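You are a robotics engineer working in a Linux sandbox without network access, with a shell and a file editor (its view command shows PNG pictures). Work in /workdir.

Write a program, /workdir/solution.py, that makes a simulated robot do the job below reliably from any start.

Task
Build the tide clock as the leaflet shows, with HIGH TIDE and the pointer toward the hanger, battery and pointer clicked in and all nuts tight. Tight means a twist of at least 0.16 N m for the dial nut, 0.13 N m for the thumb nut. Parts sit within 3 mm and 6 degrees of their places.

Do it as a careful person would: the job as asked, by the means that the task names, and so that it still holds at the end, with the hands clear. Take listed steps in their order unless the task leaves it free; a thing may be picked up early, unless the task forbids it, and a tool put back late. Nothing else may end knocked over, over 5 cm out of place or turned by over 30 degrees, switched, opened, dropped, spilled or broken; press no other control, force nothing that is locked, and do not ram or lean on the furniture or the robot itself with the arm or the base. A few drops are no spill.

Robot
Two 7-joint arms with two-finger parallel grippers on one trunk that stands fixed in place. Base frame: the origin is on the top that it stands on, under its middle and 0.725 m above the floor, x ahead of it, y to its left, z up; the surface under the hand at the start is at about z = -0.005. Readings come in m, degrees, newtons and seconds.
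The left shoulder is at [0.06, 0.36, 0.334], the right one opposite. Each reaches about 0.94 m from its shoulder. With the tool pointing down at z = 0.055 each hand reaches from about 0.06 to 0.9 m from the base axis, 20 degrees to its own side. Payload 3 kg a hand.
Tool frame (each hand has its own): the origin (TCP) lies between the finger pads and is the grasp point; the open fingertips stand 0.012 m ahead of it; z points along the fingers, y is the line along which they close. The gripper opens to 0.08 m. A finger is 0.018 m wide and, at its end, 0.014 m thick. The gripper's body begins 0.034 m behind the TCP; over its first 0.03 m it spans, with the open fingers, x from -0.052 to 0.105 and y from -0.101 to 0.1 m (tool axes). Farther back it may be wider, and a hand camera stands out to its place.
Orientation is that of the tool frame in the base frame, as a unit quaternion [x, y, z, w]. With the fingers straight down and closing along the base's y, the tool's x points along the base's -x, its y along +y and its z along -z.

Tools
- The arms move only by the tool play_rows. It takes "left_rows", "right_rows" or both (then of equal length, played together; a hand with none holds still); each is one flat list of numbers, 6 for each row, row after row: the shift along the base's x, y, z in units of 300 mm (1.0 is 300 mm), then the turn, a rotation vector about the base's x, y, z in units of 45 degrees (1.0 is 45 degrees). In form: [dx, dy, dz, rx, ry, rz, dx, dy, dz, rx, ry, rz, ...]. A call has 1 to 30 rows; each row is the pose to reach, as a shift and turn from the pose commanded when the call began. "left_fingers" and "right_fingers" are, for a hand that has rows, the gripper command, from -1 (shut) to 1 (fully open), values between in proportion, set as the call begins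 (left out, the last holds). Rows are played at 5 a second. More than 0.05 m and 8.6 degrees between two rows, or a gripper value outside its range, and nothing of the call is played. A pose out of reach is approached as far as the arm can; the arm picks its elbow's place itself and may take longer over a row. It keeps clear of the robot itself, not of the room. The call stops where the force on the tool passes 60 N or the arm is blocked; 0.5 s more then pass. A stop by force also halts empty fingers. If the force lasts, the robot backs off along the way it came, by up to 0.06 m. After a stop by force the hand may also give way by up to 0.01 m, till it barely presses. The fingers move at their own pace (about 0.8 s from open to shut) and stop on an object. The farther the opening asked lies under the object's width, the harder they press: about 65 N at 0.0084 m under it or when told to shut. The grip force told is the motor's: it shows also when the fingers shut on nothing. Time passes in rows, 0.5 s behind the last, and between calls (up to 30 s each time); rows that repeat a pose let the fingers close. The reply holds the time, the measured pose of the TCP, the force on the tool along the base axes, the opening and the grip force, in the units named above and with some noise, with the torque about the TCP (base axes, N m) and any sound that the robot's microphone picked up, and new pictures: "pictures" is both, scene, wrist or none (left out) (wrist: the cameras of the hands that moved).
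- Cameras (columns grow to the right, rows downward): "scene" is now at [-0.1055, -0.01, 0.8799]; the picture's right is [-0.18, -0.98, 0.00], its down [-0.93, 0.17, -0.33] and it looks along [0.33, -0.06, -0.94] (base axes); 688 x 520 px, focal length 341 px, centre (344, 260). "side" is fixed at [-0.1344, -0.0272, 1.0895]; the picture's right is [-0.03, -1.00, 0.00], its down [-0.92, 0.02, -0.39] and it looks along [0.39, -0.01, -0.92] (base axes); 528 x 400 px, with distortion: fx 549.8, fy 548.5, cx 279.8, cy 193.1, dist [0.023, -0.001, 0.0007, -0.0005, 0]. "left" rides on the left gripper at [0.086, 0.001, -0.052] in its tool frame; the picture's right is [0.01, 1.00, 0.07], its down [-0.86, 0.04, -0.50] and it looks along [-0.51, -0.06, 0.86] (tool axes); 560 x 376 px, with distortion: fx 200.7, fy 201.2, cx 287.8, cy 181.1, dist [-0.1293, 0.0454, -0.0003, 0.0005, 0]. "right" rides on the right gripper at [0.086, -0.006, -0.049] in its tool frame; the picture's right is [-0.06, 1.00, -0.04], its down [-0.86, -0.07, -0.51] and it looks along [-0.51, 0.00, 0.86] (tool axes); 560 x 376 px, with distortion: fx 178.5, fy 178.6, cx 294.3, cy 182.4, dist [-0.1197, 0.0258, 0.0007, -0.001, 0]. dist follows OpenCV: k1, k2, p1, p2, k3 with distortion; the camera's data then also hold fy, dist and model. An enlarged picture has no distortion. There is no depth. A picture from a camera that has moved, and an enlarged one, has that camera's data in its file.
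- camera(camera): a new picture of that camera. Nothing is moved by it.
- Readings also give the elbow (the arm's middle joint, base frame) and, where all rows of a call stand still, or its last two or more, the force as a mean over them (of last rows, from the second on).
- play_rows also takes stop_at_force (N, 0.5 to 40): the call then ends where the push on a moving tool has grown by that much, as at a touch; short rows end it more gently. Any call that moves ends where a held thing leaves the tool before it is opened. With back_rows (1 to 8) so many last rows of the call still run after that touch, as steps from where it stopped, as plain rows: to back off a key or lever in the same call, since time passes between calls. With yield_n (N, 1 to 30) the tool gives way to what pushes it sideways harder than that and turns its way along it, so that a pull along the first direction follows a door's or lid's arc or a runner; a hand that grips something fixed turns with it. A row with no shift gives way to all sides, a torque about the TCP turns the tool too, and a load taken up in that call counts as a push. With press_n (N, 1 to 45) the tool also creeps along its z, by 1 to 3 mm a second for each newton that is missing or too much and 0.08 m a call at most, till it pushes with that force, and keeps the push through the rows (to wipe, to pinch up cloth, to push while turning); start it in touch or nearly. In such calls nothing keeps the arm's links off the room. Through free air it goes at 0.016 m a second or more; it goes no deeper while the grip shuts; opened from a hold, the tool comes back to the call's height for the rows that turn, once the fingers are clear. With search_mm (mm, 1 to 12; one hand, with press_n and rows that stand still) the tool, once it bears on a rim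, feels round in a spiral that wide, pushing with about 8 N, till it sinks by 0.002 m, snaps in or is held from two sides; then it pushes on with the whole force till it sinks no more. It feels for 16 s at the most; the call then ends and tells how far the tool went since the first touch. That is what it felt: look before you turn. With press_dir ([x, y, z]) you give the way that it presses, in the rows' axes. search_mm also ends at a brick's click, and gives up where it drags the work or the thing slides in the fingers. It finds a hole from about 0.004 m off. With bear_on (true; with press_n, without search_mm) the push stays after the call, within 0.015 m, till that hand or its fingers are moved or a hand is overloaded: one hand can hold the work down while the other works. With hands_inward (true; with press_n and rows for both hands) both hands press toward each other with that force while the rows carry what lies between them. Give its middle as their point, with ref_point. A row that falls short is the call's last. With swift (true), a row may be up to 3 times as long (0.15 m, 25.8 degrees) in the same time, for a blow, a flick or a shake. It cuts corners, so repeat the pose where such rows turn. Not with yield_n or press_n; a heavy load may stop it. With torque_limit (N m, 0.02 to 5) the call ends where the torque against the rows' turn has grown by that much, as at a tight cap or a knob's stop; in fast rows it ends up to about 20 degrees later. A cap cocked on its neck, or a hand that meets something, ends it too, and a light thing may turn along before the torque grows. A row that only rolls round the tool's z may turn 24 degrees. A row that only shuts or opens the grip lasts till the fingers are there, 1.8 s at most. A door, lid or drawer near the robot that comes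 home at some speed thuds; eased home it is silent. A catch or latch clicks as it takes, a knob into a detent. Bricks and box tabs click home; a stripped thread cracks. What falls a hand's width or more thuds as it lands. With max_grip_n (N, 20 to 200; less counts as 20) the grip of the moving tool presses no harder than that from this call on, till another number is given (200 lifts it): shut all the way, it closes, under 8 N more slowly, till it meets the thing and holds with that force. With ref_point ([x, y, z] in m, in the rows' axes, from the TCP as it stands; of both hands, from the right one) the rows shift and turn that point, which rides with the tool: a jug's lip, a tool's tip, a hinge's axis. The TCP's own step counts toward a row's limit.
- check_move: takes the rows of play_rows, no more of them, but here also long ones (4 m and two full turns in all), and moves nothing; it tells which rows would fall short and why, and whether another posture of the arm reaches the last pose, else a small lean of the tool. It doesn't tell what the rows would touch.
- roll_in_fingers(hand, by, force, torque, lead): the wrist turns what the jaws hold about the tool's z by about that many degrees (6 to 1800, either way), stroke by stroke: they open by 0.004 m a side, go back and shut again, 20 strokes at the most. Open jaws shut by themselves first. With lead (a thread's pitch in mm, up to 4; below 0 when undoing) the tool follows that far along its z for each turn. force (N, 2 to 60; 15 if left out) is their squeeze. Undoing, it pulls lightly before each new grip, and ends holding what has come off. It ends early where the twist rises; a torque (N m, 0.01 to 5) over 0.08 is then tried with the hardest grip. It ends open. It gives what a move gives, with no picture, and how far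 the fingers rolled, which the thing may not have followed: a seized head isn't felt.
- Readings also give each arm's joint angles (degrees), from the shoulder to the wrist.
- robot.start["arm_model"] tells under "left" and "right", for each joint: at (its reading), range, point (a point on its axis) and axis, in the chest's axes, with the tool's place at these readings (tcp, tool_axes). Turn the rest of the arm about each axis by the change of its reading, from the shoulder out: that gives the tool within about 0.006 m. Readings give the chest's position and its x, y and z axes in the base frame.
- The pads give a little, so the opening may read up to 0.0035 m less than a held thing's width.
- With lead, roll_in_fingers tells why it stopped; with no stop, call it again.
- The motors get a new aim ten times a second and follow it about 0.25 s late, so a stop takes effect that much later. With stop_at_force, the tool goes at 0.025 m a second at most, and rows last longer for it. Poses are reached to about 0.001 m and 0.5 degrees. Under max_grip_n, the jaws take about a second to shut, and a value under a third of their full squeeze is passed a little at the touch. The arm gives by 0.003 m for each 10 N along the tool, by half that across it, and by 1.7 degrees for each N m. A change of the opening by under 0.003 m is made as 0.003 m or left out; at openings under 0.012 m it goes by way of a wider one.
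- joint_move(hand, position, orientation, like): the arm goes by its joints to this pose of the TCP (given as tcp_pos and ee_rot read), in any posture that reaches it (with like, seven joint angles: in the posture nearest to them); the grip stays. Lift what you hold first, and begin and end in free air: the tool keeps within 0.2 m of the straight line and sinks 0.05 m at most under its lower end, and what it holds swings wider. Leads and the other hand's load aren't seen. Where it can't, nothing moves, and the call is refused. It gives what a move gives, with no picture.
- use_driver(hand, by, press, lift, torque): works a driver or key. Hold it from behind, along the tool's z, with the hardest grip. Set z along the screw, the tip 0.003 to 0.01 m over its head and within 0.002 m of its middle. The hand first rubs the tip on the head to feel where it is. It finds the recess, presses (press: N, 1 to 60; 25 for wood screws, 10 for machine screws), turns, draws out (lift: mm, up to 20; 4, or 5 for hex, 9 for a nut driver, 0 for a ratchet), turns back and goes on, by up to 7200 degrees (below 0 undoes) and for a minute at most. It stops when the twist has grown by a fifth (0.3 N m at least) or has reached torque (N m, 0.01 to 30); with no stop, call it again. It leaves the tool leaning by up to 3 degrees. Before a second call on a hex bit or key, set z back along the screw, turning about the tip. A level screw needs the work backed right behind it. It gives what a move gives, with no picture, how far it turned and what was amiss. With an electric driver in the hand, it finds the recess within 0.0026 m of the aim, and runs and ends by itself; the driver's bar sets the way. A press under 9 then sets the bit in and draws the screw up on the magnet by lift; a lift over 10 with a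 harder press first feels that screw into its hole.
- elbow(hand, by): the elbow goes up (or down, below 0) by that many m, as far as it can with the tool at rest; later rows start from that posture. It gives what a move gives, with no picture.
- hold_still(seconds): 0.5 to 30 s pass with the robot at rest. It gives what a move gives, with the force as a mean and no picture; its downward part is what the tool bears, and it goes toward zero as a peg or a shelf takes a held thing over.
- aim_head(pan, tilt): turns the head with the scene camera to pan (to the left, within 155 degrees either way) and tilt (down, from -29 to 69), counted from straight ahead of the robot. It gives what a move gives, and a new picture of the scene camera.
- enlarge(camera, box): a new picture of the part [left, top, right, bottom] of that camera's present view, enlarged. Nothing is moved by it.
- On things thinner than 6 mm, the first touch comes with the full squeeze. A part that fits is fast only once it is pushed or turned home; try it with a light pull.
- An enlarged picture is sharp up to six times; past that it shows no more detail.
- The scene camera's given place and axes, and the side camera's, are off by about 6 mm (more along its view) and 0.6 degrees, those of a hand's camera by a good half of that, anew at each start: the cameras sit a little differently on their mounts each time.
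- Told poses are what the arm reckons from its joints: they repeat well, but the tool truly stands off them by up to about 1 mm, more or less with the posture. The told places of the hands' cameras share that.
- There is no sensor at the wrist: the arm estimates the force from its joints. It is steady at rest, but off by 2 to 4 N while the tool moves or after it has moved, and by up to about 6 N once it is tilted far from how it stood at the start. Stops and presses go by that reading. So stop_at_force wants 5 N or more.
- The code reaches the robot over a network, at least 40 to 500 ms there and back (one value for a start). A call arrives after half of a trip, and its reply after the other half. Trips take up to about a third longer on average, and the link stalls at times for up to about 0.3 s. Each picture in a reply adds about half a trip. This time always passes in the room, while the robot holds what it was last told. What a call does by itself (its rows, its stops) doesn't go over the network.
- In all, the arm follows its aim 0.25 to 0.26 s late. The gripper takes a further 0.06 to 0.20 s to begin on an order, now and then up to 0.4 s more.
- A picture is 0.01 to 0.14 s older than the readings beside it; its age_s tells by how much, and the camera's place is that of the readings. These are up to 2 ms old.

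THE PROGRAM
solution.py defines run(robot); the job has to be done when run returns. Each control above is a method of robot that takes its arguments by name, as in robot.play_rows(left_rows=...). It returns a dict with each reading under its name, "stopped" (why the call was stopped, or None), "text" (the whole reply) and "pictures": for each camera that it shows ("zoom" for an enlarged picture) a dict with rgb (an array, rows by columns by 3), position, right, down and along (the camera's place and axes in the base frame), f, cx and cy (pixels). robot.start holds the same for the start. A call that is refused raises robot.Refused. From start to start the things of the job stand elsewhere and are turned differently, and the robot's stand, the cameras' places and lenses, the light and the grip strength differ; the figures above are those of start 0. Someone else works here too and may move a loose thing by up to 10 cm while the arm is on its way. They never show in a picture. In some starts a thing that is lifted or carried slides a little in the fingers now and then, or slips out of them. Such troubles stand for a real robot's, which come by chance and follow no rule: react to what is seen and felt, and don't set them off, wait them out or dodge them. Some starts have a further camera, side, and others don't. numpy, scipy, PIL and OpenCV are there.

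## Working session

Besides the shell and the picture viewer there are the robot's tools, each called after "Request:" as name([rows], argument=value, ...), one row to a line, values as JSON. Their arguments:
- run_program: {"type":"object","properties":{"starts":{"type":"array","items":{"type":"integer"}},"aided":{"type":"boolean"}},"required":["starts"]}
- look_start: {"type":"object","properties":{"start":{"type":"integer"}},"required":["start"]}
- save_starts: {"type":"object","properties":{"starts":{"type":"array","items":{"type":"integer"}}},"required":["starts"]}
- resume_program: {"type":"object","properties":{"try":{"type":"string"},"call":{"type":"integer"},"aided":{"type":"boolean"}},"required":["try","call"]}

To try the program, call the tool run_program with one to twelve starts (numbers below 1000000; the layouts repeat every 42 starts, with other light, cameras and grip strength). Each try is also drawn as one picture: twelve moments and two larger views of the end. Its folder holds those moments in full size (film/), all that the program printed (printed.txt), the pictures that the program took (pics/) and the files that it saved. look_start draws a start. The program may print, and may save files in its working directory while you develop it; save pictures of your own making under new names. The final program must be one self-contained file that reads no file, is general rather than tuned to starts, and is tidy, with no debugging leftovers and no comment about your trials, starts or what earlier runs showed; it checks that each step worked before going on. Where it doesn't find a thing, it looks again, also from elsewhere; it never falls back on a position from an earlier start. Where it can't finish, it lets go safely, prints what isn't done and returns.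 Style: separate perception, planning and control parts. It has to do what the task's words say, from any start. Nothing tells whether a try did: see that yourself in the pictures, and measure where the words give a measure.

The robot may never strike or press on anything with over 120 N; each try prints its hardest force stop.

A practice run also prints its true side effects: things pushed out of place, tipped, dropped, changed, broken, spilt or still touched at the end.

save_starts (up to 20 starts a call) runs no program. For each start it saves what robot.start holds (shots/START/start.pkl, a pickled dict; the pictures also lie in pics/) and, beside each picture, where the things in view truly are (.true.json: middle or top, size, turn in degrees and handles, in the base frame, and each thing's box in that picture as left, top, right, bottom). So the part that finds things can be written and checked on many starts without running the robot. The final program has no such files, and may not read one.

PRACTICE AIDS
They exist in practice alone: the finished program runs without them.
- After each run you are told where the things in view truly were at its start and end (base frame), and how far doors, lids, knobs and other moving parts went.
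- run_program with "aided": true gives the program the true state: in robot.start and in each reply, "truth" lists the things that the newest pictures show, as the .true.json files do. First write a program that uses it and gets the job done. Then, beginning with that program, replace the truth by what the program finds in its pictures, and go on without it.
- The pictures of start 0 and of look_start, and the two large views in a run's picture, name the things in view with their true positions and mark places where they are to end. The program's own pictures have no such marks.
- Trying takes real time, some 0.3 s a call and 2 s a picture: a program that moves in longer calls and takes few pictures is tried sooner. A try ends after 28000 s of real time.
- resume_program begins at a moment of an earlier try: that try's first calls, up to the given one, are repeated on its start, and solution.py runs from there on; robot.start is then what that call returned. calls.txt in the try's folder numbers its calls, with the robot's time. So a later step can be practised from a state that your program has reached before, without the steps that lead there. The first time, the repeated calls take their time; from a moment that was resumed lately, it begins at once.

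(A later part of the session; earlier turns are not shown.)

```bash
cd /workdir; cat src/e_*.py; cat dev/st.py; cat dev/t53.py
```

```text
# ======================================================================================
# Perception: finding things by their colours
# ======================================================================================

def tones(rgb):
    """Redness, blueness and brightness, as logarithms so that light and colour cast only add to them."""
    log = np.log(rgb + 8.0)
    return np.stack([log[..., 0] - log[..., 1], log[..., 2] - log[..., 1], log.mean(axis=-1)], axis=-1)


def tint_gap(samples, tone):
    return np.linalg.norm((samples - tone)[..., :2], axis=-1)


def main_tone(samples, seed=None):
    """The commonest tone among samples, or the commonest near a seed."""
    tone = np.median(samples, axis=0) if seed is None else seed
    for reach in (0.15, 0.08, 0.05) if seed is None else (0.08, 0.05):
        near = tint_gap(samples, tone) < reach
        if near.mean() > 0.08:
            tone = np.median(samples[near], axis=0)
    return tone


@dataclass
class Table:
    """The table top, with x pointing at the wall behind it."""
    pose: Pose
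    depth: float
    width: float

    def covers(self, points, margin=0.0):
        local = np.abs(self.pose.local(points))
        return (local[..., 0] < self.depth / 2 - margin) & (local[..., 1] < self.width / 2 - margin)

    def places(self, spacing):
        xs, ys = (np.arange(-side / 2, side / 2, spacing) for side in (self.depth, self.width))
        return self.pose.apply(lattice(xs, ys, 0))


def find_table(view, level):
    """The rectangle of the even colour that lies before the robot."""
    xs, ys = np.arange(-0.45, 1.15, 0.005), np.arange(-1.0, 1.0, 0.005)
    plane = lattice(xs, ys, level).reshape(len(xs), len(ys), 3)
    pixels = view.project(plane)
    seen = tones(cv2.GaussianBlur(view.sample(pixels), (0, 0), 0.8))
    middle = (np.abs(plane[..., 0] - 0.3) < 0.2) & (np.abs(plane[..., 1]) < 0.3)
    tone = main_tone(seen[middle])
    outlines = []
    for tolerance in (0.085, 0.06, 0.04):
        mask = (tint_gap(seen, tone) < tolerance) & (np.abs(seen[..., 2] - tone[2]) < 0.7) & view.shows(pixels)
        mask = cv2.morphologyEx(mask.astype(np.uint8), cv2.MORPH_OPEN, np.ones((3, 3)))
        labels = cv2.connectedComponents(mask, connectivity=4)[1]
        top = (np.bincount(labels[middle], minlength=labels.max() + 1) > 50)[labels] & (labels > 0)
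        centre, sides, angle = cv2.minAreaRect(plane[top][:, :2].astype(np.float32))
        depth, width = sides if abs(wrap(angle, 180)) < 45 else sides[::-1]
        yaw = wrap(angle, 90)
        if depth > width:
            depth, width, yaw = width, depth, wrap(yaw + 90, 180)
        outlines.append(Table(Pose.upright((*centre, level), yaw), depth, width))
    return min(outlines, key=lambda table: math.dist((table.depth, table.width), TABLE_SIZE))


def rising(value, edge, width):
    return np.clip((value - edge) / width + 0.5, 0, 1)


def backdrop(seen, tone):
    """The table's tone all over a picture, following slow changes of the light."""
    small = seen[::4, ::4] - tone.astype(np.float32)
    bare = ((tint_gap(small, 0) < 0.08) & (np.abs(small[..., 2]) < 0.7)).astype(np.float32)
    local = cv2.GaussianBlur(small * bare[..., None], (0, 0), 12) / (cv2.GaussianBlur(bare, (0, 0), 12)[..., None] + 0.03)
    return cv2.resize(local, seen.shape[1::-1]) + tone.astype(np.float32)


def silhouette(view, body):
    """The pixels that a body covers."""
    mask = np.zeros(view.rgb.shape[:2], np.uint8)
    for chunk in body.shape.chunks:
        corners = body.to_room(chunk)
        if view.pose.local(corners)[:, 2].min() > 0.01:
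            cv2.fillConvexPoly(mask, cv2.convexHull(view.project(corners).round().astype(np.int32)), 1)
    return mask


def bare_plates(view, seen):
    """The pixels that show the plates under the arms, which count as table."""
    places = lattice(np.arange(0, 0.16, 0.004), np.arange(-0.5, 0.5, 0.004), 0)
    places = places[(PLATES.distance(places - UP * 0.007) < -0.004) & view.sees(places, [TRUNK])]
    if len(places) < 20:
        return np.zeros(seen.shape[:2], bool)
    samples = tones(view.sample(view.project(places)))
    tone = np.median(samples[samples[:, 2] <= np.median(samples[:, 2])], axis=0)
    spread = int(0.024 * view.pixels_per_metre(places).mean())
    near = cv2.dilate(silhouette(view, PLATES), np.ones((spread, spread), np.uint8)) > 0
    return near & (tint_gap(seen, tone) < 0.12) & (seen[..., 2] < tone[2] + 0.35)


class Colours:
    """How far each pixel of a view is of each named colour, judged against the table's tone."""

    def __init__(self, view, tone, screens):
        self.view = view
        seen = tones(view.smooth)
        red, blue, light = np.moveaxis(seen - backdrop(seen, tone), -1, 0) * ~bare_plates(view, seen)
        black = rising(-light, 0.95, 0.3)
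        glare = rising(view.smooth[..., :2].min(axis=-1), 232, 20) * rising(light, 0.25, 0.2)
        thing = np.max([rising(np.hypot(red, blue), 0.09, 0.08), black, glare], axis=0)
        grey = thing * rising(blue, 0.03, 0.1) * rising(-red, -0.38, 0.1) * rising(red, -0.22, 0.1)
        pale = thing * rising(light, 0.2, 0.2) * rising(blue, -0.03, 0.1) * rising(-red, -0.36, 0.1)
        warm = rising(red, 0.27, 0.12)
        brass = np.maximum(rising(red, 0.1, 0.1) * rising(-blue, 0.12, 0.15) * rising(light, -0.6, 0.4), glare)
        self.maps = {
            "table": 1 - thing, "warm": warm, "pale": pale, "brass": brass, "wood": np.maximum(warm, brass),
            "blue": rising(-red, 0.1, 0.12) * rising(blue, 0.18, 0.12),
            "dark": np.maximum(grey * rising(-light, -0.4, 0.5), black), "bright": rising(light, 0.3, 0.6),
            "cream": pale * rising(red - blue, -0.07, 0.12), "sky": pale * rising(blue - red, 0.07, 0.12),
            "steel": np.maximum(grey * rising(light, -0.3, 0.3), glare), "polished": np.maximum(brass, rising(light, 0.5, 0.2)),
        }
        self.hidden = np.pad(np.zeros(red[2:, 2:].shape, np.uint8), 1, constant_values=1)
        self.screens = []
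        for body in (*view.screens, *screens):
            self.hide(body)

    def hide(self, body):
        """Leaves out the pixels that a known body covers."""
        if body not in self.view.screens:
            self.screens.append(body)
        self.hidden |= silhouette(self.view, body)

    def match(self, paints, places, yaw, size):
        """How well the paints of a shape agree with the picture at each place, from 0 to 1."""
        rows, columns = self.view.rgb.shape[:2]
        product, in_sight = 1.0, 0.0
        for colour, points in paints:
            pixels = self.view.project(places[:, None] + points @ turn((0, 0, yaw)).T * (size * MM))
            pixels = np.clip(pixels + 0.5, 0, (columns - 1, rows - 1)).astype(int)
            index = pixels[..., 1] * columns + pixels[..., 0]
            share, clear = self.maps[colour.removeprefix("not ")].ravel()[index], self.hidden.ravel()[index] == 0
            share = 1 - share if colour.startswith("not ") else share
            product = product * (((share * clear).sum(axis=1) + 0.01) / (clear.sum(axis=1) + 0.03) * 0.98 + 0.02)
            in_sight = in_sight + clear.mean(axis=1) / len(paints)
        return product ** (1 / len(paints)) * rising(in_sight, 0.45, 0.5)

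    def peaks(self, shape, places, size, count):
        """The places where a shape may lie, whichever way it is turned."""
        places = places[self.match(shape.paints[:1], places, 0, size) > 0.35]
        scores = self.match(shape.paints[:2], places, 0, size)
        for _ in range(count):
            if not len(places) or scores.max() < 0.45:
                return
            near = np.linalg.norm(places - places[scores.argmax()], axis=1) < np.clip(shape.radius * MM, 0.016, 0.03)
            yield places[near & (scores > 0.95 * scores.max())].mean(axis=0)
            scores[near] = 0


def confirm(kind, colours, rough, turns):
    """A sighting of a thing, made exact by its edges, from a rough guess at its body."""
    view = colours.view
    body = search(rough, view, 4 * MM, turns, colours.screens, cells=6)
    found = fit(body, [view], freedom(yaw=5 * (len(turns) > 1)), colours.screens, SIGHT_REACH)
    agreement = colours.match(body.shape.paints, found.body.pose.p[None], found.body.pose.yaw, body.size)[0]
    return Thing(kind, found.body, agreement * math.sqrt(found.score()))


def guesses(lie, colours, place, size):
    """Bodies near a place that agree with the colours, each with the turns that its edges still have to choose among."""
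    shape, places = lie.shape, patch(place, 9.6 * MM, 1.6 * MM)
    yaws, turns = np.arange(0, max(lie.symmetry, 1), 3), range(-6, 7, 3)
    if len(shape.paints) == 2:
        yaws, turns = yaws[:1], yaws[::3]
    scores = np.array([colours.match(shape.paints, places, yaw, size) for yaw in yaws])
    top = scores.max()
    while scores.max() >= 0.75 * top:
        best_yaw = yaws[scores.max(axis=1).argmax()]
        aside = wrap(yaws - best_yaw, lie.symmetry or 360)
        turned, placed = np.nonzero((scores >= 0.97 * scores.max()) & (np.abs(aside) < 20)[:, None])
        scores[np.abs(aside) < 70] = -1
        rough = Body(shape, Pose.upright(places[placed].mean(axis=0), best_yaw + aside[turned].mean()), size)
        for height in lie.heights:
            yield colours.view.slide(rough, place[2] + height * size * MM), turns


def spot(kind, lies, colours, places, size, count=3):
    """Sightings of a kind of thing among some places on the table, lying in any of some ways."""
    places, seen = places[colours.view.shows(colours.view.project(places))], []
    for place in colours.peaks(kind.shape, places, size, count):
        options, ray = [], place - colours.view.pose.p
        for lie in lies:
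            taller = (lie.shape.paint_height - kind.shape.paint_height) * size * MM
            options += guesses(lie, colours, place + ray * (1, 1, 0) * taller / ray[2], size)
        seen.append(surest((confirm(kind, colours, *guess) for guess in options), 0))
    return seen


def surest(things, least=0.5):
    return max((thing for thing in things if thing.score >= least), key=lambda thing: thing.score, default=None)


def triangulate(thing, level, from_above, from_aside, screens):
    """The body of a thing that was found in one view, made exact with a second one; None if that shows it gone."""
    heights = [thing.body.pose.p[2]] if thing.perched else level + vec(*thing.lie.heights) * thing.body.size * MM
    bodies = [from_above.slide(thing.body, z) for z in heights]
    body = best_fit(bodies, [from_above, from_aside], freedom(z=1 * MM, yaw=3 * bool(thing.lie.symmetry)), screens).body
    check = fit(body, [from_aside], freedom(xy=0.3 * MM, z=0.7 * MM), screens, reach=(0.5,))
    return body if check.score() > 0.35 or len(check.trust) < 25 else None


def slides(body, tool):
    """Bodies as which a held one may hang after it has slid or swung between the fingers."""
    across, closing = tool.R.T[:2]
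    for drop, angle in itertools.product((0, 3, 6), (0, -3, 3, -7, 7, -11, 11)):
        yield body.swung(angle, tool.p, closing).shifted(-UP * drop * MM)
    for axis, angle in itertools.product((across, UP), (-2.5, 2.5, -5, 5, -8, 8)):
        yield body.swung(angle, tool.p, axis)


def fit_camera(sightings, views, level, doubt):
    """Fits a body that stands at a level, give or take doubt, together with the error of the camera that saw it.

    The sightings are the body as it seemed to stand in the first views. Gives None if a view disagrees.
    """
    rows = [np.c_[np.eye(3), -view.told.R] for view, _ in zip(views, sightings)] + [np.diag([0, 0, 3, 0.3, 0.3, 0.2])]
    goals = [body.pose.p for body in sightings] + [vec(0, 0, 3 * level, 0, 0, 0)]
    x, y, _, *shift = np.linalg.lstsq(np.vstack(rows), np.concatenate(goals), rcond=None)[0]
    body = sightings[0].at(Pose(vec(x, y, level), sightings[0].pose.R))
    found = fit(body, views, freedom(z=doubt, yaw=3, size=0.02), reach=(5, 3, 2, 1.2, 0.7, 0.4),
                camera=(np.r_[shift, NO_ERROR[3:]], LIKELY_ERROR))
    worst = min(fit(found.body, [view], freedom(xy=0.2 * MM), reach=(0.6,)).score() for view in views)
    return found if worst > 0.45 else None


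def find_leaflet(colours, table):
    """The leaflet, which stands near the middle of the table's far edge."""
    places = table.pose.apply(lattice(table.depth / 2 - np.arange(0.05, 0.24, 0.008), np.arange(-0.3, 0.3, 0.008), 0))
    trials = [(colours.match(LEAFLET.paints, places, yaw, size), yaw, size)
              for yaw in table.pose.yaw - 90 + np.arange(-12, 13, 2) for size in (0.92, 0.96, 1.0, 1.04, 1.08)]
    scores, yaw, size = max(trials, key=lambda trial: trial[0].max())
    rough = Body(LEAFLET, Pose.upright(places[scores.argmax()], yaw), size)
    return fit(rough, [colours.view], freedom(yaw=3, size=0.03), reach=(8, 5, 3)).body


from lib import *
def consts():
    G=globals(); C={'robot':None}
    for k,o in G.items():
        if isinstance(o,type): C[k]=o
    for k in (CASE,*KINDS): C['kind '+k.name]=k; C['shape '+k.name]=k.shape
    for k in KINDS:
        for i,l in enumerate(k.tipped): C['lie%d '%i+k.name]=l.shape
    for s in SEATS: C['seat '+s.name]=s
    return C
def restore(run,n):
    C=consts()
    class U(pickle.Unpickler):
        def persistent_load(s,k): return C[k]
    return U(open(f'/workdir/runs/{run}/state_{n}.pkl','rb')).load()
def pics(run):
    """my call number -> (camera, file)"""
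    ns=[(int(l.split()[0]),l.split()[-1]) for l in open(f'/workdir/runs/{run}/log.txt') if '. enlarge' in l]
    fs=sorted(glob.glob(f'/workdir/runs/{run}/pics/*zoom.png'),key=lambda f:int(os.path.basename(f).split('_')[0]))
    assert len(ns)==len(fs),(len(ns),len(fs))
    return {n:(c,f) for (n,c),f in zip(ns,fs)}
def getview(run,n,B):
    c,f=pics(run)[n]; cam=B.lookout.head if c=='scene' else B.arms[c].camera
    p=loadpic(f); tool=camera_pose(p)@cam.mount.inverse()
    v=View(p,np.r_[cam.error,0,0][:8],tool); v.n=n
    v.tool=tool; v.screens=[]
    if c!='scene':
        w=[float(l.split(' w')[1].split()[0]) for l in open(f'/workdir/runs/{run}/log.txt') if ' Tz ' in l and int(l.split()[0])<n and l.split()[4]==c[0]][-1]
        v.screens=[Body(draw_fingers(round(w)),v.tool)]
    return v
def truths(run,n,s):
    T=pickle.load(open(f'/workdir/runs/{run}/truth.pkl','rb'))[n]
    return [truebody(t,s) for t in T if t['name'] in NAMES]
from st import *
run='055_start128'
B=restore(run,908)[0]; room=B.room
room.build_in(SEATS[7],room.seated(SEATS[7]))
for n in (774,779):
    v=getview(run,n,B); arm=B.arms[pics(run)[n][0]]
    T=[t for t in truths(run,n,room.size) if t is not None]; T=[t[1] if isinstance(t,tuple) else t for t in T]
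    T=[t for t in T if t.shape is CASE.shape][0]
    room.clock.body=room.clock.body.at(T.pose.at_height(room.level))
    col=B.lookout.colours(arm.camera,v,room.screens(room.clock))
    k=room.clock.kind
    def rep(b):
        f=fit(b,[v],freedom(yaw=5),col.screens,SIGHT_REACH)
        print('  yaw%.1f share %.2f score %.2f tell %d'%(f.body.pose.yaw,f.share(),f.score(),f.telling.sum()),[ (p[0],round(float(col.match([p],f.body.pose.p[None],f.body.pose.yaw,b.size)[0]),2)) for p in b.shape.paints])
    c=confirm(k,col,room.clock.body,(-3,0,3)); print(n,'prior',c.score); rep(c.body)
    print(v.sample(v.project(c.body.to_room(c.body.shape.paints[3][1]))).round(), v.smooth.max(axis=(0,1)))
    for s in spot(k,[k],col,patch(room.clock.body.pose.p,0.021,0.003),room.size,2): print(' spot',s.score); rep(s.body)
```

```bash
cd /workdir; cmp solution.py dev/final_a.py && echo same; ls runs/058_start160 | head -40; cat runs/058_start160/printed.txt | head -40; ./lg 058_start160 225 320 | head -120
```

```text
same
calls.txt
film
film.png
log.txt
ov
ov_021_calibrate.jpg
ov_021_find_again.jpg
ov_024_calibrate.jpg
ov_024_find_again.jpg
ov_027_calibrate.jpg
ov_027_find_again.jpg
ov_030_calibrate.jpg
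ov_030_find_again.jpg
ov_038_calibrate.jpg
ov_045_find_again.jpg
ov_046_find_again.jpg
ov_050_find_again.jpg
ov_050_triangulate.jpg
ov_057_triangulate.jpg
ov_075_find_again.jpg
ov_075_tell_lie.jpg
ov_075_triangulate.jpg
ov_079_tell_lie.jpg
ov_085_triangulate.jpg
ov_093_track_clock.jpg
ov_094_line_up.jpg
ov_096_line_up.jpg
ov_1000_line_up.jpg
ov_1004_line_up.jpg
ov_1010_find_again.jpg
ov_1011_track_clock.jpg
ov_1012_inspect.jpg
ov_1017_find_again.jpg
ov_1017_triangulate.jpg
ov_1023_triangulate.jpg
ov_1030_track_clock.jpg
ov_1031_line_up.jpg
ov_1033_line_up.jpg
ov_1040_gauge_nut.jpg
ov_1043_watch_turning.jpg
[306] Setback: the dial is nowhere to be seen
[445] Setback: the dial is nowhere to be seen
[584] Setback: the dial is nowhere to be seen
[723] Setback: the dial is nowhere to be seen
[862] Setback: the dial is nowhere to be seen
[1686] The tide clock is built.
227  283   seen case [294.9 -27.7 -3.1] yaw-92.3 sc0.86 ERR[-0.6 0.6 -0.1] y-0.3
227  283   seen pointer [209.5 -260.5 -3.1] yaw-147.3 sc0.88 ERR[-0.3 -3.2 -0.1] y0.7
227  283   seen thumb nut [338.3 -215.3 -3.1] yaw0.0 sc0.90 ERR[1.3 -1.3 -0.1]
227  283   seen thumb nut [139.2 -29.4 -3.1] yaw0.0 sc0.89 ERR[-1.8 -0.4 -0.1]
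227  283   seen dial nut [518.5 -282.4 -3.1] yaw0.0 sc0.85 ERR[2.5 -1.4 -0.1]
227  283   seen rest [154.9 193.3 -3.1] yaw103.5 sc0.58 
227  283   seen ring [269.2 -520.9 -3.1] yaw89.7 sc0.82 ERR[0.2 0.1 -0.1] y-0.3
230  285   seen case [294.9 -27.7 -3.1] yaw-92.3 sc0.86 ERR[-0.6 0.6 -0.1] y-0.3
230  285   seen pointer [209.5 -260.5 -3.1] yaw-147.3 sc0.88 ERR[-0.3 -3.2 -0.1] y0.7
230  285   seen thumb nut [338.3 -215.3 -3.1] yaw0.0 sc0.90 ERR[1.3 -1.3 -0.1]
230  285   seen thumb nut [139.2 -29.4 -3.1] yaw0.0 sc0.89 ERR[-1.8 -0.4 -0.1]
230  285   seen dial nut [518.5 -282.4 -3.1] yaw0.0 sc0.85 ERR[2.5 -1.4 -0.1]
230  285   seen rest [154.9 193.3 -3.1] yaw103.5 sc0.58 
230  285   seen ring [269.2 -520.9 -3.1] yaw89.7 sc0.82 ERR[0.2 0.1 -0.1] y-0.3
234  292   seen case [294.9 -27.7 -3.1] yaw-92.3 sc0.86 ERR[-0.6 0.6 -0.1] y-0.3
234  292   seen pointer [209.5 -260.5 -3.1] yaw-147.3 sc0.88 ERR[-0.3 -3.2 -0.1] y0.7
234  292   seen thumb nut [338.3 -215.3 -3.1] yaw0.0 sc0.90 ERR[1.3 -1.3 -0.1]
234  292   seen thumb nut [139.2 -29.4 -3.1] yaw0.0 sc0.89 ERR[-1.8 -0.4 -0.1]
234  292   seen dial nut [518.5 -282.4 -3.1] yaw0.0 sc0.85 ERR[2.5 -1.4 -0.1]
234  292   seen rest [154.9 193.3 -3.1] yaw103.5 sc0.58 
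234  292   seen ring [269.2 -520.9 -3.1] yaw89.7 sc0.82 ERR[0.2 0.1 -0.1] y-0.3
237  294   seen case [294.9 -27.7 -3.1] yaw-92.3 sc0.86 ERR[-0.6 0.6 -0.1] y-0.3
237  294   seen pointer [209.5 -260.5 -3.1] yaw-147.3 sc0.88 ERR[-0.3 -3.2 -0.1] y0.7
237  294   seen thumb nut [338.3 -215.3 -3.1] yaw0.0 sc0.90 ERR[1.3 -1.3 -0.1]
237  294   seen thumb nut [139.2 -29.4 -3.1] yaw0.0 sc0.89 ERR[-1.8 -0.4 -0.1]
237  294   seen dial nut [518.5 -282.4 -3.1] yaw0.0 sc0.85 ERR[2.5 -1.4 -0.1]
237  294   seen rest [154.9 193.3 -3.1] yaw103.5 sc0.58 
237  294   seen ring [269.2 -520.9 -3.1] yaw89.7 sc0.82 ERR[0.2 0.1 -0.1] y-0.3
240  296   seen case [294.9 -27.7 -3.1] yaw-92.3 sc0.86 ERR[-0.6 0.6 -0.1] y-0.3
240  296   seen pointer [209.5 -260.5 -3.1] yaw-147.3 sc0.88 ERR[-0.3 -3.2 -0.1] y0.7
240  296   seen thumb nut [338.3 -215.3 -3.1] yaw0.0 sc0.90 ERR[1.3 -1.3 -0.1]
240  296   seen thumb nut [139.2 -29.4 -3.1] yaw0.0 sc0.89 ERR[-1.8 -0.4 -0.1]
240  296   seen dial nut [518.5 -282.4 -3.1] yaw0.0 sc0.85 ERR[2.5 -1.4 -0.1]
240  296   seen rest [154.9 193.3 -3.1] yaw103.5 sc0.58 
240  296   seen ring [269.2 -520.9 -3.1] yaw89.7 sc0.82 ERR[0.2 0.1 -0.1] y-0.3
243  298   seen case [294.9 -27.7 -3.1] yaw-92.3 sc0.86 ERR[-0.6 0.6 -0.1] y-0.3
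243  298   seen pointer [209.5 -260.5 -3.1] yaw-147.3 sc0.88 ERR[-0.3 -3.2 -0.1] y0.7
243  298   seen thumb nut [338.3 -215.3 -3.1] yaw0.0 sc0.90 ERR[1.3 -1.3 -0.1]
243  298   seen thumb nut [139.2 -29.4 -3.1] yaw0.0 sc0.89 ERR[-1.8 -0.4 -0.1]
243  298   seen dial nut [518.5 -282.4 -3.1] yaw0.0 sc0.85 ERR[2.5 -1.4 -0.1]
243  298   seen rest [154.9 193.3 -3.1] yaw103.5 sc0.58 
243  298   seen ring [269.2 -520.9 -3.1] yaw89.7 sc0.82 ERR[0.2 0.1 -0.1] y-0.3
247  303   seen case [294.9 -27.7 -3.1] yaw-92.3 sc0.86 ERR[-0.6 0.6 -0.1] y-0.3
247  303   seen pointer [209.5 -260.5 -3.1] yaw-147.3 sc0.88 ERR[-0.3 -3.2 -0.1] y0.7
247  303   seen thumb nut [338.3 -215.3 -3.1] yaw0.0 sc0.90 ERR[1.3 -1.3 -0.1]
247  303   seen thumb nut [139.2 -29.4 -3.1] yaw0.0 sc0.89 ERR[-1.8 -0.4 -0.1]
247  303   seen dial nut [518.5 -282.4 -3.1] yaw0.0 sc0.85 ERR[2.5 -1.4 -0.1]
247  303   seen rest [154.9 193.3 -3.1] yaw103.5 sc0.58 
247  303   seen ring [269.2 -520.9 -3.1] yaw89.7 sc0.82 ERR[0.2 0.1 -0.1] y-0.3
250  305   seen case [294.9 -27.7 -3.1] yaw-92.3 sc0.86 ERR[-0.6 0.6 -0.1] y-0.3
250  305   seen pointer [209.5 -260.5 -3.1] yaw-147.3 sc0.88 ERR[-0.3 -3.2 -0.1] y0.7
250  305   seen thumb nut [338.3 -215.3 -3.1] yaw0.0 sc0.90 ERR[1.3 -1.3 -0.1]
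250  305   seen thumb nut [139.2 -29.4 -3.1] yaw0.0 sc0.89 ERR[-1.8 -0.4 -0.1]
250  305   seen dial nut [518.5 -282.4 -3.1] yaw0.0 sc0.85 ERR[2.5 -1.4 -0.1]
250  305   seen rest [154.9 193.3 -3.1] yaw103.5 sc0.58 
250  305   seen ring [269.2 -520.9 -3.1] yaw89.7 sc0.82 ERR[0.2 0.1 -0.1] y-0.3
253  309   seen case [294.9 -27.7 -3.1] yaw-92.3 sc0.86 ERR[-0.6 0.6 -0.1] y-0.3
253  309   seen pointer [209.5 -260.5 -3.1] yaw-147.3 sc0.88 ERR[-0.3 -3.2 -0.1] y0.7
253  309   seen thumb nut [338.3 -215.3 -3.1] yaw0.0 sc0.90 ERR[1.3 -1.3 -0.1]
253  309   seen thumb nut [139.2 -29.4 -3.1] yaw0.0 sc0.89 ERR[-1.8 -0.4 -0.1]
253  309   seen dial nut [518.5 -282.4 -3.1] yaw0.0 sc0.85 ERR[2.5 -1.4 -0.1]
253  309   seen rest [154.9 193.3 -3.1] yaw103.5 sc0.58 
253  309   seen ring [269.2 -520.9 -3.1] yaw89.7 sc0.82 ERR[0.2 0.1 -0.1] y-0.3
264  325   seen case [294.9 -27.7 -3.1] yaw-92.3 sc0.86 ERR[-0.6 0.6 -0.1] y-0.3
264  325   seen pointer [209.5 -260.5 -3.1] yaw-147.3 sc0.88 ERR[-0.3 -3.2 -0.1] y0.7
264  325   seen thumb nut [338.3 -215.3 -3.1] yaw0.0 sc0.90 ERR[1.3 -1.3 -0.1]
264  325   seen thumb nut [139.2 -29.4 -3.1] yaw0.0 sc0.89 ERR[-1.8 -0.4 -0.1]
264  325   seen dial nut [518.5 -282.4 -3.1] yaw0.0 sc0.85 ERR[2.5 -1.4 -0.1]
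264  325   seen rest [154.9 193.3 -3.1] yaw103.5 sc0.58 
264  325   seen ring [269.2 -520.9 -3.1] yaw89.7 sc0.82 ERR[0.2 0.1 -0.1] y-0.3
276  332   seen case [294.9 -27.7 -3.1] yaw-92.3 sc0.86 ERR[-0.6 0.6 -0.1] y-0.3
276  332   seen pointer [209.5 -260.5 -3.1] yaw-147.3 sc0.88 ERR[-0.3 -3.2 -0.1] y0.7
276  332   seen thumb nut [338.3 -215.3 -3.1] yaw0.0 sc0.90 ERR[1.3 -1.3 -0.1]
276  332   seen thumb nut [139.2 -29.4 -3.1] yaw0.0 sc0.89 ERR[-1.8 -0.4 -0.1]
276  332   seen dial nut [518.5 -282.4 -3.1] yaw0.0 sc0.85 ERR[2.5 -1.4 -0.1]
276  332   seen rest [154.9 193.3 -3.1] yaw103.5 sc0.58 
276  332   seen ring [269.2 -520.9 -3.1] yaw89.7 sc0.82 ERR[0.2 0.1 -0.1] y-0.3
279  335   seen case [294.9 -27.7 -3.1] yaw-92.3 sc0.86 ERR[-0.6 0.6 -0.1] y-0.3
279  335   seen pointer [209.5 -260.5 -3.1] yaw-147.3 sc0.88 ERR[-0.3 -3.2 -0.1] y0.7
279  335   seen thumb nut [338.3 -215.3 -3.1] yaw0.0 sc0.90 ERR[1.3 -1.3 -0.1]
279  335   seen thumb nut [139.2 -29.4 -3.1] yaw0.0 sc0.89 ERR[-1.8 -0.4 -0.1]
279  335   seen dial nut [518.5 -282.4 -3.1] yaw0.0 sc0.85 ERR[2.5 -1.4 -0.1]
279  335   seen rest [154.9 193.3 -3.1] yaw103.5 sc0.58 
279  335   seen ring [269.2 -520.9 -3.1] yaw89.7 sc0.82 ERR[0.2 0.1 -0.1] y-0.3
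282  338   seen case [294.9 -27.7 -3.1] yaw-92.3 sc0.86 ERR[-0.6 0.6 -0.1] y-0.3
282  338   seen pointer [209.5 -260.5 -3.1] yaw-147.3 sc0.88 ERR[-0.3 -3.2 -0.1] y0.7
282  338   seen thumb nut [338.3 -215.3 -3.1] yaw0.0 sc0.90 ERR[1.3 -1.3 -0.1]
282  338   seen thumb nut [139.2 -29.4 -3.1] yaw0.0 sc0.89 ERR[-1.8 -0.4 -0.1]
282  338   seen dial nut [518.5 -282.4 -3.1] yaw0.0 sc0.85 ERR[2.5 -1.4 -0.1]
282  338   seen rest [154.9 193.3 -3.1] yaw103.5 sc0.58 
282  338   seen ring [269.2 -520.9 -3.1] yaw89.7 sc0.82 ERR[0.2 0.1 -0.1] y-0.3
285  341   seen case [294.9 -27.7 -3.1] yaw-92.3 sc0.86 ERR[-0.6 0.6 -0.1] y-0.3
285  341   seen pointer [209.5 -260.5 -3.1] yaw-147.3 sc0.88 ERR[-0.3 -3.2 -0.1] y0.7
285  341   seen thumb nut [338.3 -215.3 -3.1] yaw0.0 sc0.90 ERR[1.3 -1.3 -0.1]
285  341   seen thumb nut [139.2 -29.4 -3.1] yaw0.0 sc0.89 ERR[-1.8 -0.4 -0.1]
285  341   seen dial nut [518.5 -282.4 -3.1] yaw0.0 sc0.85 ERR[2.5 -1.4 -0.1]
285  341   seen rest [154.9 193.3 -3.1] yaw103.5 sc0.58 
285  341   seen ring [269.2 -520.9 -3.1] yaw89.7 sc0.82 ERR[0.2 0.1 -0.1] y-0.3
289  346   seen case [294.9 -27.7 -3.1] yaw-92.3 sc0.86 ERR[-0.6 0.6 -0.1] y-0.3
289  346   seen pointer [209.5 -260.5 -3.1] yaw-147.3 sc0.88 ERR[-0.3 -3.2 -0.1] y0.7
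289  346   seen thumb nut [338.3 -215.3 -3.1] yaw0.0 sc0.90 ERR[1.3 -1.3 -0.1]
289  346   seen thumb nut [139.2 -29.4 -3.1] yaw0.0 sc0.89 ERR[-1.8 -0.4 -0.1]
289  346   seen dial nut [518.5 -282.4 -3.1] yaw0.0 sc0.85 ERR[2.5 -1.4 -0.1]
289  346   seen rest [154.9 193.3 -3.1] yaw103.5 sc0.58 
289  346   seen ring [269.2 -520.9 -3.1] yaw89.7 sc0.82 ERR[0.2 0.1 -0.1] y-0.3
295  355   seen case [294.9 -27.7 -3.1] yaw-92.3 sc0.86 ERR[-0.6 0.6 -0.1] y-0.3
295  355   seen pointer [209.5 -260.5 -3.1] yaw-147.3 sc0.88 ERR[-0.3 -3.2 -0.1] y0.7
295  355   seen thumb nut [338.3 -215.3 -3.1] yaw0.0 sc0.90 ERR[1.3 -1.3 -0.1]
295  355   seen thumb nut [139.2 -29.4 -3.1] yaw0.0 sc0.89 ERR[-1.8 -0.4 -0.1]
295  355   seen dial nut [518.5 -282.4 -3.1] yaw0.0 sc0.85 ERR[2.5 -1.4 -0.1]
295  355   seen rest [154.9 193.3 -3.1] yaw103.5 sc0.58 
295  355   seen ring [269.2 -520.9 -3.1] yaw89.7 sc0.82 ERR[0.2 0.1 -0.1] y-0.3
299  358   seen case [294.9 -27.7 -3.1] yaw-92.3 sc0.86 ERR[-0.6 0.6 -0.1] y-0.3
299  358   seen pointer [209.5 -260.5 -3.1] yaw-147.3 sc0.88 ERR[-0.3 -3.2 -0.1] y0.7
299  358   seen thumb nut [338.3 -215.3 -3.1] yaw0.0 sc0.90 ERR[1.3 -1.3 -0.1]
299  358   seen thumb nut [139.2 -29.4 -3.1] yaw0.0 sc0.89 ERR[-1.8 -0.4 -0.1]
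299  358   seen dial nut [518.5 -282.4 -3.1] yaw0.0 sc0.85 ERR[2.5 -1.4 -0.1]
299  358   seen rest [154.9 193.3 -3.1] yaw103.5 sc0.58 
299  358   seen ring [269.2 -520.9 -3.1] yaw89.7 sc0.82 ERR[0.2 0.1 -0.1] y-0.3
302  361   seen case [294.9 -27.7 -3.1] yaw-92.3 sc0.86 ERR[-0.6 0.6 -0.1] y-0.3
```

```bash
cd /workdir; cat src/m_look.py; grep -n "DIAL\b\|def draw_dial" -A0 src/c_models.py
```

```text
# ======================================================================================
# Control: looking
# ======================================================================================

HEAD_TILES = list(itertools.product(((-0.1, 0.36), (0.26, 0.78)), ((-0.68, 0.08), (-0.08, 0.64))))
OUT_OF_THE_HEADS_SIGHT = [(0.19, -0.47), (0.33, -0.54), (0.11, 0.0), (0.19, 0.47), (0.33, 0.54)]
SEARCH_DISC = Shape().circle(100, 0, 16).tube(0, 100, 0, 1)


class Lookout:
    """Takes the pictures that keep the room's map true, and lets one arm at a time into the room.

    doubts are sightings that led to nothing. handled counts, by kind, the things that were gripped but are not
    in the clock, and so may have tipped over or fallen onto something.
    """

    def __init__(self, robot, room, arms):
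        self.robot, self.room, self.arms = robot, room, arms
        self.head = None
        self.doubts = []
        self.handled = Counter()

    def colours(self, camera, view, screens=()):
        room = self.room
        places = room.table.places(0.008)
        places = places[view.shows(view.project(places))]
        for body in room.obstacles:
            places = places[body.distance(places + UP * 0.002) > 0.012]
        if len(places) > 20:
            camera.tone = main_tone(tones(view.sample(view.project(places))), camera.tone)
        tone = main_tone(tones(view.smooth[::8, ::8]).reshape(-1, 3)) if camera.tone is None else camera.tone
        return Colours(view, tone, [*room.fixtures, *screens])

    def missing(self, kind):
        wanted = 1 if kind is REST else sum(seat.kind is kind and seat not in self.room.fitted for seat in SEATS)
        return wanted - sum(thing.kind is kind for thing in self.room.loose)

    def gather(self, pictures):
        """Adds the missing loose things that some pictures show, the large ones first and tipped ones last."""
        room, places = self.room, self.room.table.places(0.003)
        places = places[room.leaflet.distance(places + UP * 0.002) > 0.01]
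        rounds = [(kind, [kind], 0.5) for kind in KINDS] + [(kind, kind.tipped, 0.6) for kind in self.handled if kind.tipped]
        for kind, lies, least in rounds:
            if self.missing(kind) <= 0:
                continue
            seen = [thing for colours in pictures for thing in spot(kind, lies, colours, places, room.size)]
            for thing, doubt in itertools.product(seen, self.doubts):
                if doubt.kind is kind and flat_distance(doubt.body.pose.p, thing.body.pose.p) < 0.02:
                    thing.score *= 0.85
            while self.missing(kind) > 0 and (best := surest(seen, least)):
                room.loose.append(best)
                seen = [thing for thing in seen if flat_distance(thing.body.pose.p, best.body.pose.p) > 0.015]
                for colours in pictures:
                    colours.hide(best.body)

    def find_clock(self, overview):
        """Finds the case, with whatever is in it, from the head; at first its size is open, too."""
        room = self.room
        kind, sizes = (room.clock.kind, [room.size]) if room.clock else (CASE, [1.0, 0.9, 0.95, 1.05, 1.1])
        seen = []
        for place in overview.peaks(kind.shape, room.table.places(0.006), sizes[0], 3):
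            colours = self.colours(self.head, self.head.look(ORIGIN, place[None], 0.15))
            for size in sizes:
                seen += [(thing, colours.view) for thing in spot(kind, [kind], colours, patch(place, 0.021, 0.003), size, 1)]
            if surest((thing for thing, _ in seen), 0.75):
                break
        clock = surest(thing for thing, _ in seen)
        if not clock and self.handled:
            clock = room.clock  # a lost part may be covering it; a hand looks at it again before anything is put in
        if not clock:
            raise Setback("the case is not to be seen")
        if not room.clock:
            clock.body = fit(clock.body, [dict(seen)[clock]], freedom(yaw=3, size=0.03), reach=(2, 1, 0.6)).body
        room.clock, room.size = clock, clock.body.size

    def survey(self):
        """Maps the table anew from the head, with both arms out of the way."""
        room = self.room
        for arm in self.arms.values():
            arm.park()
        if not self.head:
            self.head = Camera(self.robot, "scene", self.robot.aim_head(pan=0, tilt=69)["pictures"]["scene"], ORIGIN)
        overview = self.colours(self.head, self.head.look(ORIGIN))
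        if not room.leaflet:
            room.leaflet = find_leaflet(overview, room.table)
            overview.hide(room.leaflet)
        self.find_clock(overview)
        room.loose = []
        self.gather([self.colours(self.head, self.head.look(ORIGIN, lattice(xs, ys, room.level)), [room.clock.body])
                     for xs, ys in HEAD_TILES])

    def search_table(self, kind):
        """Looks over the table with the hands' cameras until a missing thing turns up."""
        room = self.room
        places = np.vstack([[(x, y, room.level) for x, y in OUT_OF_THE_HEADS_SIGHT],
                            *(lattice((0.05, 0.22, 0.39, 0.56), y, room.level) for y in np.arange(-0.54, 0.55, 0.18))])
        for place in places[room.table.covers(places, -0.04)]:
            if any(fixture.distance(place[None] + UP * 0.01)[0] < 0 for fixture in room.fixtures):
                continue
            arm = self.use(nearer_hand(place))
            disc = Body(SEARCH_DISC, Pose(place))
            if self.hover_over(arm, disc, arm.aim):
                self.gather([self.colours(arm.camera, arm.look(disc.edges, 0.02), room.screens())])
            if any(thing.kind is kind for thing in room.loose):
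                return

    def look_round(self, arm, place, span):
        """Slanting views from two sides of all that lies within a span of a place."""
        disc, views = Body(SEARCH_DISC, Pose(place).raised(0.04)), []
        middle = bearing(place - SHOULDERS[arm.hand]) + MIDDLE_TWIST[arm.hand]
        for twist in (70, -70):
            if self.hover_over(arm, disc, Pose(place, pointing_down(middle + twist)), slant=25):
                views.append(arm.look(disc.pose.apply(around(span, 0)), 0.02))
        return views

    def spot_on(self, hosts, arm, views, kind, likely, place, span):
        """The best sighting of a part that may lie on some bodies; its twin, if that is in the clock, does not count."""
        twins = [self.room.seated(seat) for seat in self.room.fitted if seat.kind is kind]
        colours = self.colours(arm.camera, views[0], twins)
        thing = spot_perched(kind, colours, views[1], Ground(self.room.level, hosts), likely, place, span)
        if any((np.abs(thing.body.pose.p - twin.pose.p) < (0.04, 0.04, 0.006)).all() for twin in twins):
            thing.score = 0.0
        return thing

    def search_tops(self, seat):
        """Looks for a part that a hand has lost on the clock, and on the other large things, and gives it if it is there."""
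        room, kind = self.room, seat.kind
        span, landed = 0.075 + 0.8 * kind.shape.radius * MM, room.seated(seat).at_height(room.height(seat.landing))
        hosts = [thing.body for thing in room.things if thing.kind is not kind and thing.body.radius > 0.055]
        for host, arm in itertools.product(hosts, sorted(self.arms.values(), key=lambda arm: arm.parked)):
            views = self.look_round(self.use(arm.hand), host.pose.p, span) if arm.calibrated else []
            if len(views) == 2 and (thing := self.spot_on(hosts, arm, views, kind, landed, host.pose.p, span)).score > 0.55:
                return thing
        return None

    def find(self, seat):
        """The loose thing that is to go into a seat."""
        def known(least=0.0):
            return surest((thing for thing in self.room.loose if thing.kind is seat.kind), least)

        if seat.kind in self.handled and not known(0.7) and (perched := self.search_tops(seat)):
            self.room.loose = [thing for thing in self.room.loose if thing is not known()] + [perched]
            return perched
        if not known():
            self.search_table(seat.kind)
        if not known():
            raise Setback(f"the {seat.name} is nowhere to be seen")
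        return known()

    def use(self, hand):
        """Gives the room to one arm."""
        arm = self.arms[hand]
        for other in self.arms.values():
            if other is not arm:
                other.park()
        if not arm.calibrated:
            self.calibrate(arm)
        return arm

    def hover_over(self, arm, body, like, opening=None, distance=None, slant=0):
        bulk = replace(arm.bulk, opening=opening or arm.opening)
        poses = viewpoints(self.room, arm.hand, arm.camera, body, like, bulk, distance, slant)
        return any(arm.travel(pose, opening) for pose in itertools.islice(poses, 10))

    def find_again(self, arm, thing, view, span, least):
        """Tells whether a view shows a thing within a span of its known place with some score, and notes where."""
        room = self.room
        colours = self.colours(arm.camera, view, room.screens(thing))
        kind = thing.kind if arm.calibrated else replace(thing.kind, heights=(0, -7, 7, -14, 14))
        lies = [kind, *kind.tipped] if kind in self.handled else [kind]
        seen = spot(kind, lies, colours, patch(thing.body.pose.at_height(room.level).p, span, 0.003), room.size, 2)
        found = surest([*seen, confirm(kind, colours, thing.body, (-3, 0, 3) if thing.lie.symmetry else (0,))], least)
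        if found:
            thing.body, thing.score = found.body, found.score
        return bool(found)

    def tell_lie(self, arm, thing, from_above):
        """Settles, with a second look from aside, on which face and on what a thing lies; tells whether it is there."""
        room, kind, place = self.room, thing.kind, thing.body.pose.at_height(self.room.level).p
        if not self.hover_over(arm, thing.body, arm.aim, distance=0.13 + thing.body.radius, slant=50):
            return False
        from_aside = arm.look(thing.body.edges, 0.016)
        colours, places = self.colours(arm.camera, from_above, room.screens(thing)), patch(place, 0.012, 0.003)
        lies = [replace(lie, heights=(height,)) for lie in (kind, *kind.tipped) for height in lie.heights]
        bodies = [seen.body for lie in lies for seen in spot(kind, [lie], colours, places, room.size, 1)]
        views = [from_above, from_aside]
        flat = best_fit(bodies or [thing.body], views, freedom(z=0.5 * MM, yaw=3), colours.screens, SIGHT_REACH)
        found = Thing(kind, flat.body, flat.score(), thing.perched and not bodies)
        if found.score < 0.7:
            perched = self.spot_on(room.screens(thing), arm, views, kind, thing.body, place, 0.024)
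            found = perched if perched.score > found.score + 0.1 else found
        if found.score > 0.4:
            thing.body, thing.perched = found.body, found.perched
        return found.score > 0.5

    def study(self, arm, thing, like, opening=None, distance=None):
        """Looks down on a thing from close by, following it if it has been moved, and returns that view."""
        slant = 0
        for _ in range(4):
            if not self.hover_over(arm, thing.body, like, opening, distance, slant):
                break
            view = arm.look(thing.body.edges, 0.022)
            there = not thing.perched and self.find_again(arm, thing, view, 0.021, 0.45 if thing.kind.symmetry else 0.6)
            if thing.kind in self.handled and self.tell_lie(arm, thing, view) or there:
                return view
            if not self.find_again(arm, thing, arm.look(), 0.135, 0.53):
                if slant:
                    break
                slant, distance = 30, 0.24
        self.doubts.append(thing)
        raise Setback(f"the {thing.kind.name} does not show where it was seen")

    def place_neighbours(self, arm, thing):
        """Makes the places of the loose things close beside a thing exact."""
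        room = self.room
        for other in room.loose:
            if other is not thing and other.body.distance(thing.body.edges).min() < 0.02:
                colours = self.colours(arm.camera, arm.look(other.body.edges, 0.016), room.screens(other))
                found = confirm(other.kind, colours, other.body, (-4, 0, 4) if other.lie.symmetry else (0,))
                if found.score > 0.65:
                    other.body = found.body

    def touch_rim(self, arm):
        """The height at which the shut fingers meet the case's rim, or what lies on it, and that height in the drawing."""
        room = self.room
        drawn = max([RIM_HEIGHT, *(seat.place[2] + seat.kind.shape.height for seat in room.fitted if seat.kind in (DIAL, RING))])
        yaw = room.clock.body.pose.yaw
        for angle in sorted((90, 270, 45, 135, 225, 315), key=lambda angle: abs(wrap(angle + yaw, 180)), reverse=True):
            point = room.clock.body.to_room(67 * heading(angle) + UP * drawn)
            for pose in poses_to_press(room, arm.hand, point, yaw + angle + vec(0, 180)):
                if arm.travel(pose.raised(0.018), 0.0, [pose.raised(-0.005)]) and arm.feel_down(pose.p[2] - 0.018):
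                    return arm.pose.p[2] - FINGERTIP, drawn
        raise Setback(f"the {arm.hand} hand did not meet the case's rim")

    def calibrate(self, arm):
        """Finds how a hand's camera truly sits, and the table's height and the parts' size, on the case.

        Each new attempt looks from other sides.
        """
        room, clock = self.room, self.room.clock
        known, views, sightings = clock.body.pose.p, [], []
        middle = bearing(known - SHOULDERS[arm.hand]) + MIDDLE_TWIST[arm.hand]
        sense = (np.sign(Posture(arm.hand, arm.aim).twist) or 1) * (-0.85) ** (arm.calibrations % 4)
        arm.calibrations += 1
        for twist, distance in ((110, None), (20, 0.16), (-70, 0.24), (-130, 0.16)):
            views.append(self.study(arm, clock, Pose(known, pointing_down(middle + sense * twist)), 0.0, distance))
            sightings.append(clock.body)
            clock.body = clock.body.at_height(room.level)
        found = fit_camera(sightings, views, room.level, 0.004)
        if not found:
            raise Setback("the pictures of the case do not agree")
        clock.body = found.body
        touched, drawn = self.touch_rim(arm)
        arm.rise()
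        found = fit_camera(sightings, [*views, arm.look(clock.body.edges, 0.006)], touched - drawn * found.body.size * MM, 0.0)
        measured = any(other.calibrated for other in self.arms.values())
        if not found or measured and abs(found.body.pose.p[2] - room.level) > 4 * MM:
            raise Setback("the case does not stand where the hand felt it")
        offset = found.body.pose.p - known
        if measured or np.linalg.norm(offset) > 0.04:
            offset = offset * (0, 0, 1)
        room.correct(offset, found.body.size)
        self.head.error = self.head.error + np.r_[offset @ self.head.mount.R, NO_ERROR[3:]]
        clock.body, arm.camera.error, arm.calibrated = found.body, found.camera_error, True

    def fix_clock(self, view, screens, by_movement=False):
        """Makes the clock's place exact by the edges of the case alone, or of the movement alone."""
        room, clock = self.room, self.room.clock
        pieces = [replace(clock.body, shape=CASE.shape), *(room.seated(seat) for seat in SEATS if seat in room.fitted)]
        guide, turns = (pieces.pop(1), [0]) if by_movement else (pieces.pop(0), [0, -1.5, 1.5])
        found = best_fit([guide.swung(angle) for angle in turns], [view], freedom(xy=0.6 * MM, z=0.5 * MM, yaw=max(turns) / 2),
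                         [*screens, *pieces], CLOSE_REACH, bias=0.12)
        if found.score() > 0.45:
            exact = view.slide(found.body, guide.pose.p[2]).pose @ guide.pose.inverse() @ clock.body.pose
            clock.body = clock.body.at(Pose.upright(exact.p, exact.yaw))

    def track_clock(self, arm, screens=()):
        """Tells whether the clock is still about where it was, and notes its exact place."""
        clock = self.room.clock
        view = arm.look(clock.body.edges, 0.006)
        body = search(clock.body, view, 3 * MM, (0, -2, 2), screens, cells=4)
        found = fit(body, [view], freedom(z=1 * MM, yaw=2), screens)
        if found.score() < 0.4 and found.share() < 0.47:
            return False
        clock.body = view.slide(found.body, self.room.level)
        self.fix_clock(view, screens)
        return True

    def line_up(self, arm, seat):
        """Measures, in one picture, how the load sits in the fingers and where that stands which is to take it."""
        room, carried, tool = self.room, arm.carried, arm.pose
        view = arm.look(np.vstack([carried.edges, room.seated(seat).edges]), 0.008)
        view.screens, screens = [arm.fingers], [room.clock.body]
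        turning = 3 * bool(seat.kind.symmetry)
        found = fit(carried, [view], freedom(xy=0.4 * MM, z=0.5 * MM, tilt=0.5, yaw=turning), screens, CLOSE_REACH, tool.p)
        if found.score() < 0.7:
            guesses = [search(carried, view, 6 * MM, screens=screens), *slides(carried, tool)]
            slid = best_fit(guesses, [view], freedom(xy=1.5 * MM, z=2 * MM, tilt=3, yaw=turning), screens, pivot=tool.p)
            found = slid if slid.score() > found.score() + 0.1 else found
        if found.score() < 0.35:
            return False
        arm.load.body = carried.at(tool.inverse() @ found.body.pose)
        if found.body.pose.p[2] > room.height(seat.entry):
            self.fix_clock(view, [found.body], seat.on_shaft)
        return True

    def inspect(self, arm, seat):
        """Looks at a part in the clock, from several sides if need be, and notes how it sits or that it is not there."""
        room = self.room
        for aside in (0, 90, -180):
            self.study(arm, room.clock, arm.aim.nudged(vec(0, 0, 0, 0, 0, aside)))
            self.track_clock(arm, [room.seated(seat)])
            part, screens = room.seated(seat), [room.clock_without(seat)]
            view = arm.look(part.edges, 0.01)
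            turns = sorted(range(-18, 19, 3), key=abs) if seat.kind.symmetry else [0]
            found = fit(search(part, view, 3 * MM, turns, screens, cells=6), [view], freedom(z=0.7 * MM, yaw=max(turns)), screens)
            if found.score() > 0.4 and flat_distance(found.body.pose.p, part.pose.p) < 3.5 * MM:
                return room.build_in(seat, view.slide(found.body, part.pose.p[2]))
        room.build_in(seat, None)
        raise Setback(f"the {seat.name} is not in its place")

    def watch_turning(self, arm, seat, most):
        """How far the clock has turned with the nut that the hand is on, in degrees clockwise."""
        room, clock = self.room, self.room.clock
        body, nut = room.clock_without(seat), room.seated(seat)
        view = arm.look(body.edges, 0.004)
        found = fit_turned(body, nut.pose.p, np.arange(4, -most - 6, -1.0), view, [nut])
        if found.share() < 0.3:
            raise Setback("the clock has moved away under the hand")
        seen = view.slide(found.body, room.level).pose
        middle = seen.apply(UP * (nut.pose.p[2] - room.level))
        clock.body = clock.body.at(Pose.upright(middle, seen.yaw).at_height(room.level))
        return wrap(body.pose.yaw - seen.yaw)

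    def gauge_nut(self, arm, seat):
        """How far the nut between the fingers seems to stand above its seat."""
        room = self.room
        nut, known = room.seated(seat), room.clock_without(seat)
        view = arm.look(nut.edges, 0.016)
        clock = fit(known, [view], freedom(xy=1 * MM), [nut], CLOSE_REACH).body
        guesses = [nut.shifted(clock.pose.p - known.pose.p + UP * rise) for rise in vec(0, -1, 1) * MM]
        found = best_fit(guesses, [view], freedom(xy=0.0, z=1 * MM), [clock], reach=(0.5, 0.3, 0.2))
        return room.gap(seat) + found.body.pose.p[2] - nut.pose.p[2]


61:def draw_dial():
--
322:DIAL = Kind("dial", draw_dial(), 360, grips_on_wall(61.5, 5, 4))
--
334:KINDS = (RING, DIAL, MOVEMENT, BATTERY, POINTER, THUMB_NUT, DIAL_NUT, REST)
--
339:    Seat("dial", DIAL, (0, 0, 33), 54, 38, 33, on_shaft=True, lead=1.5),
```

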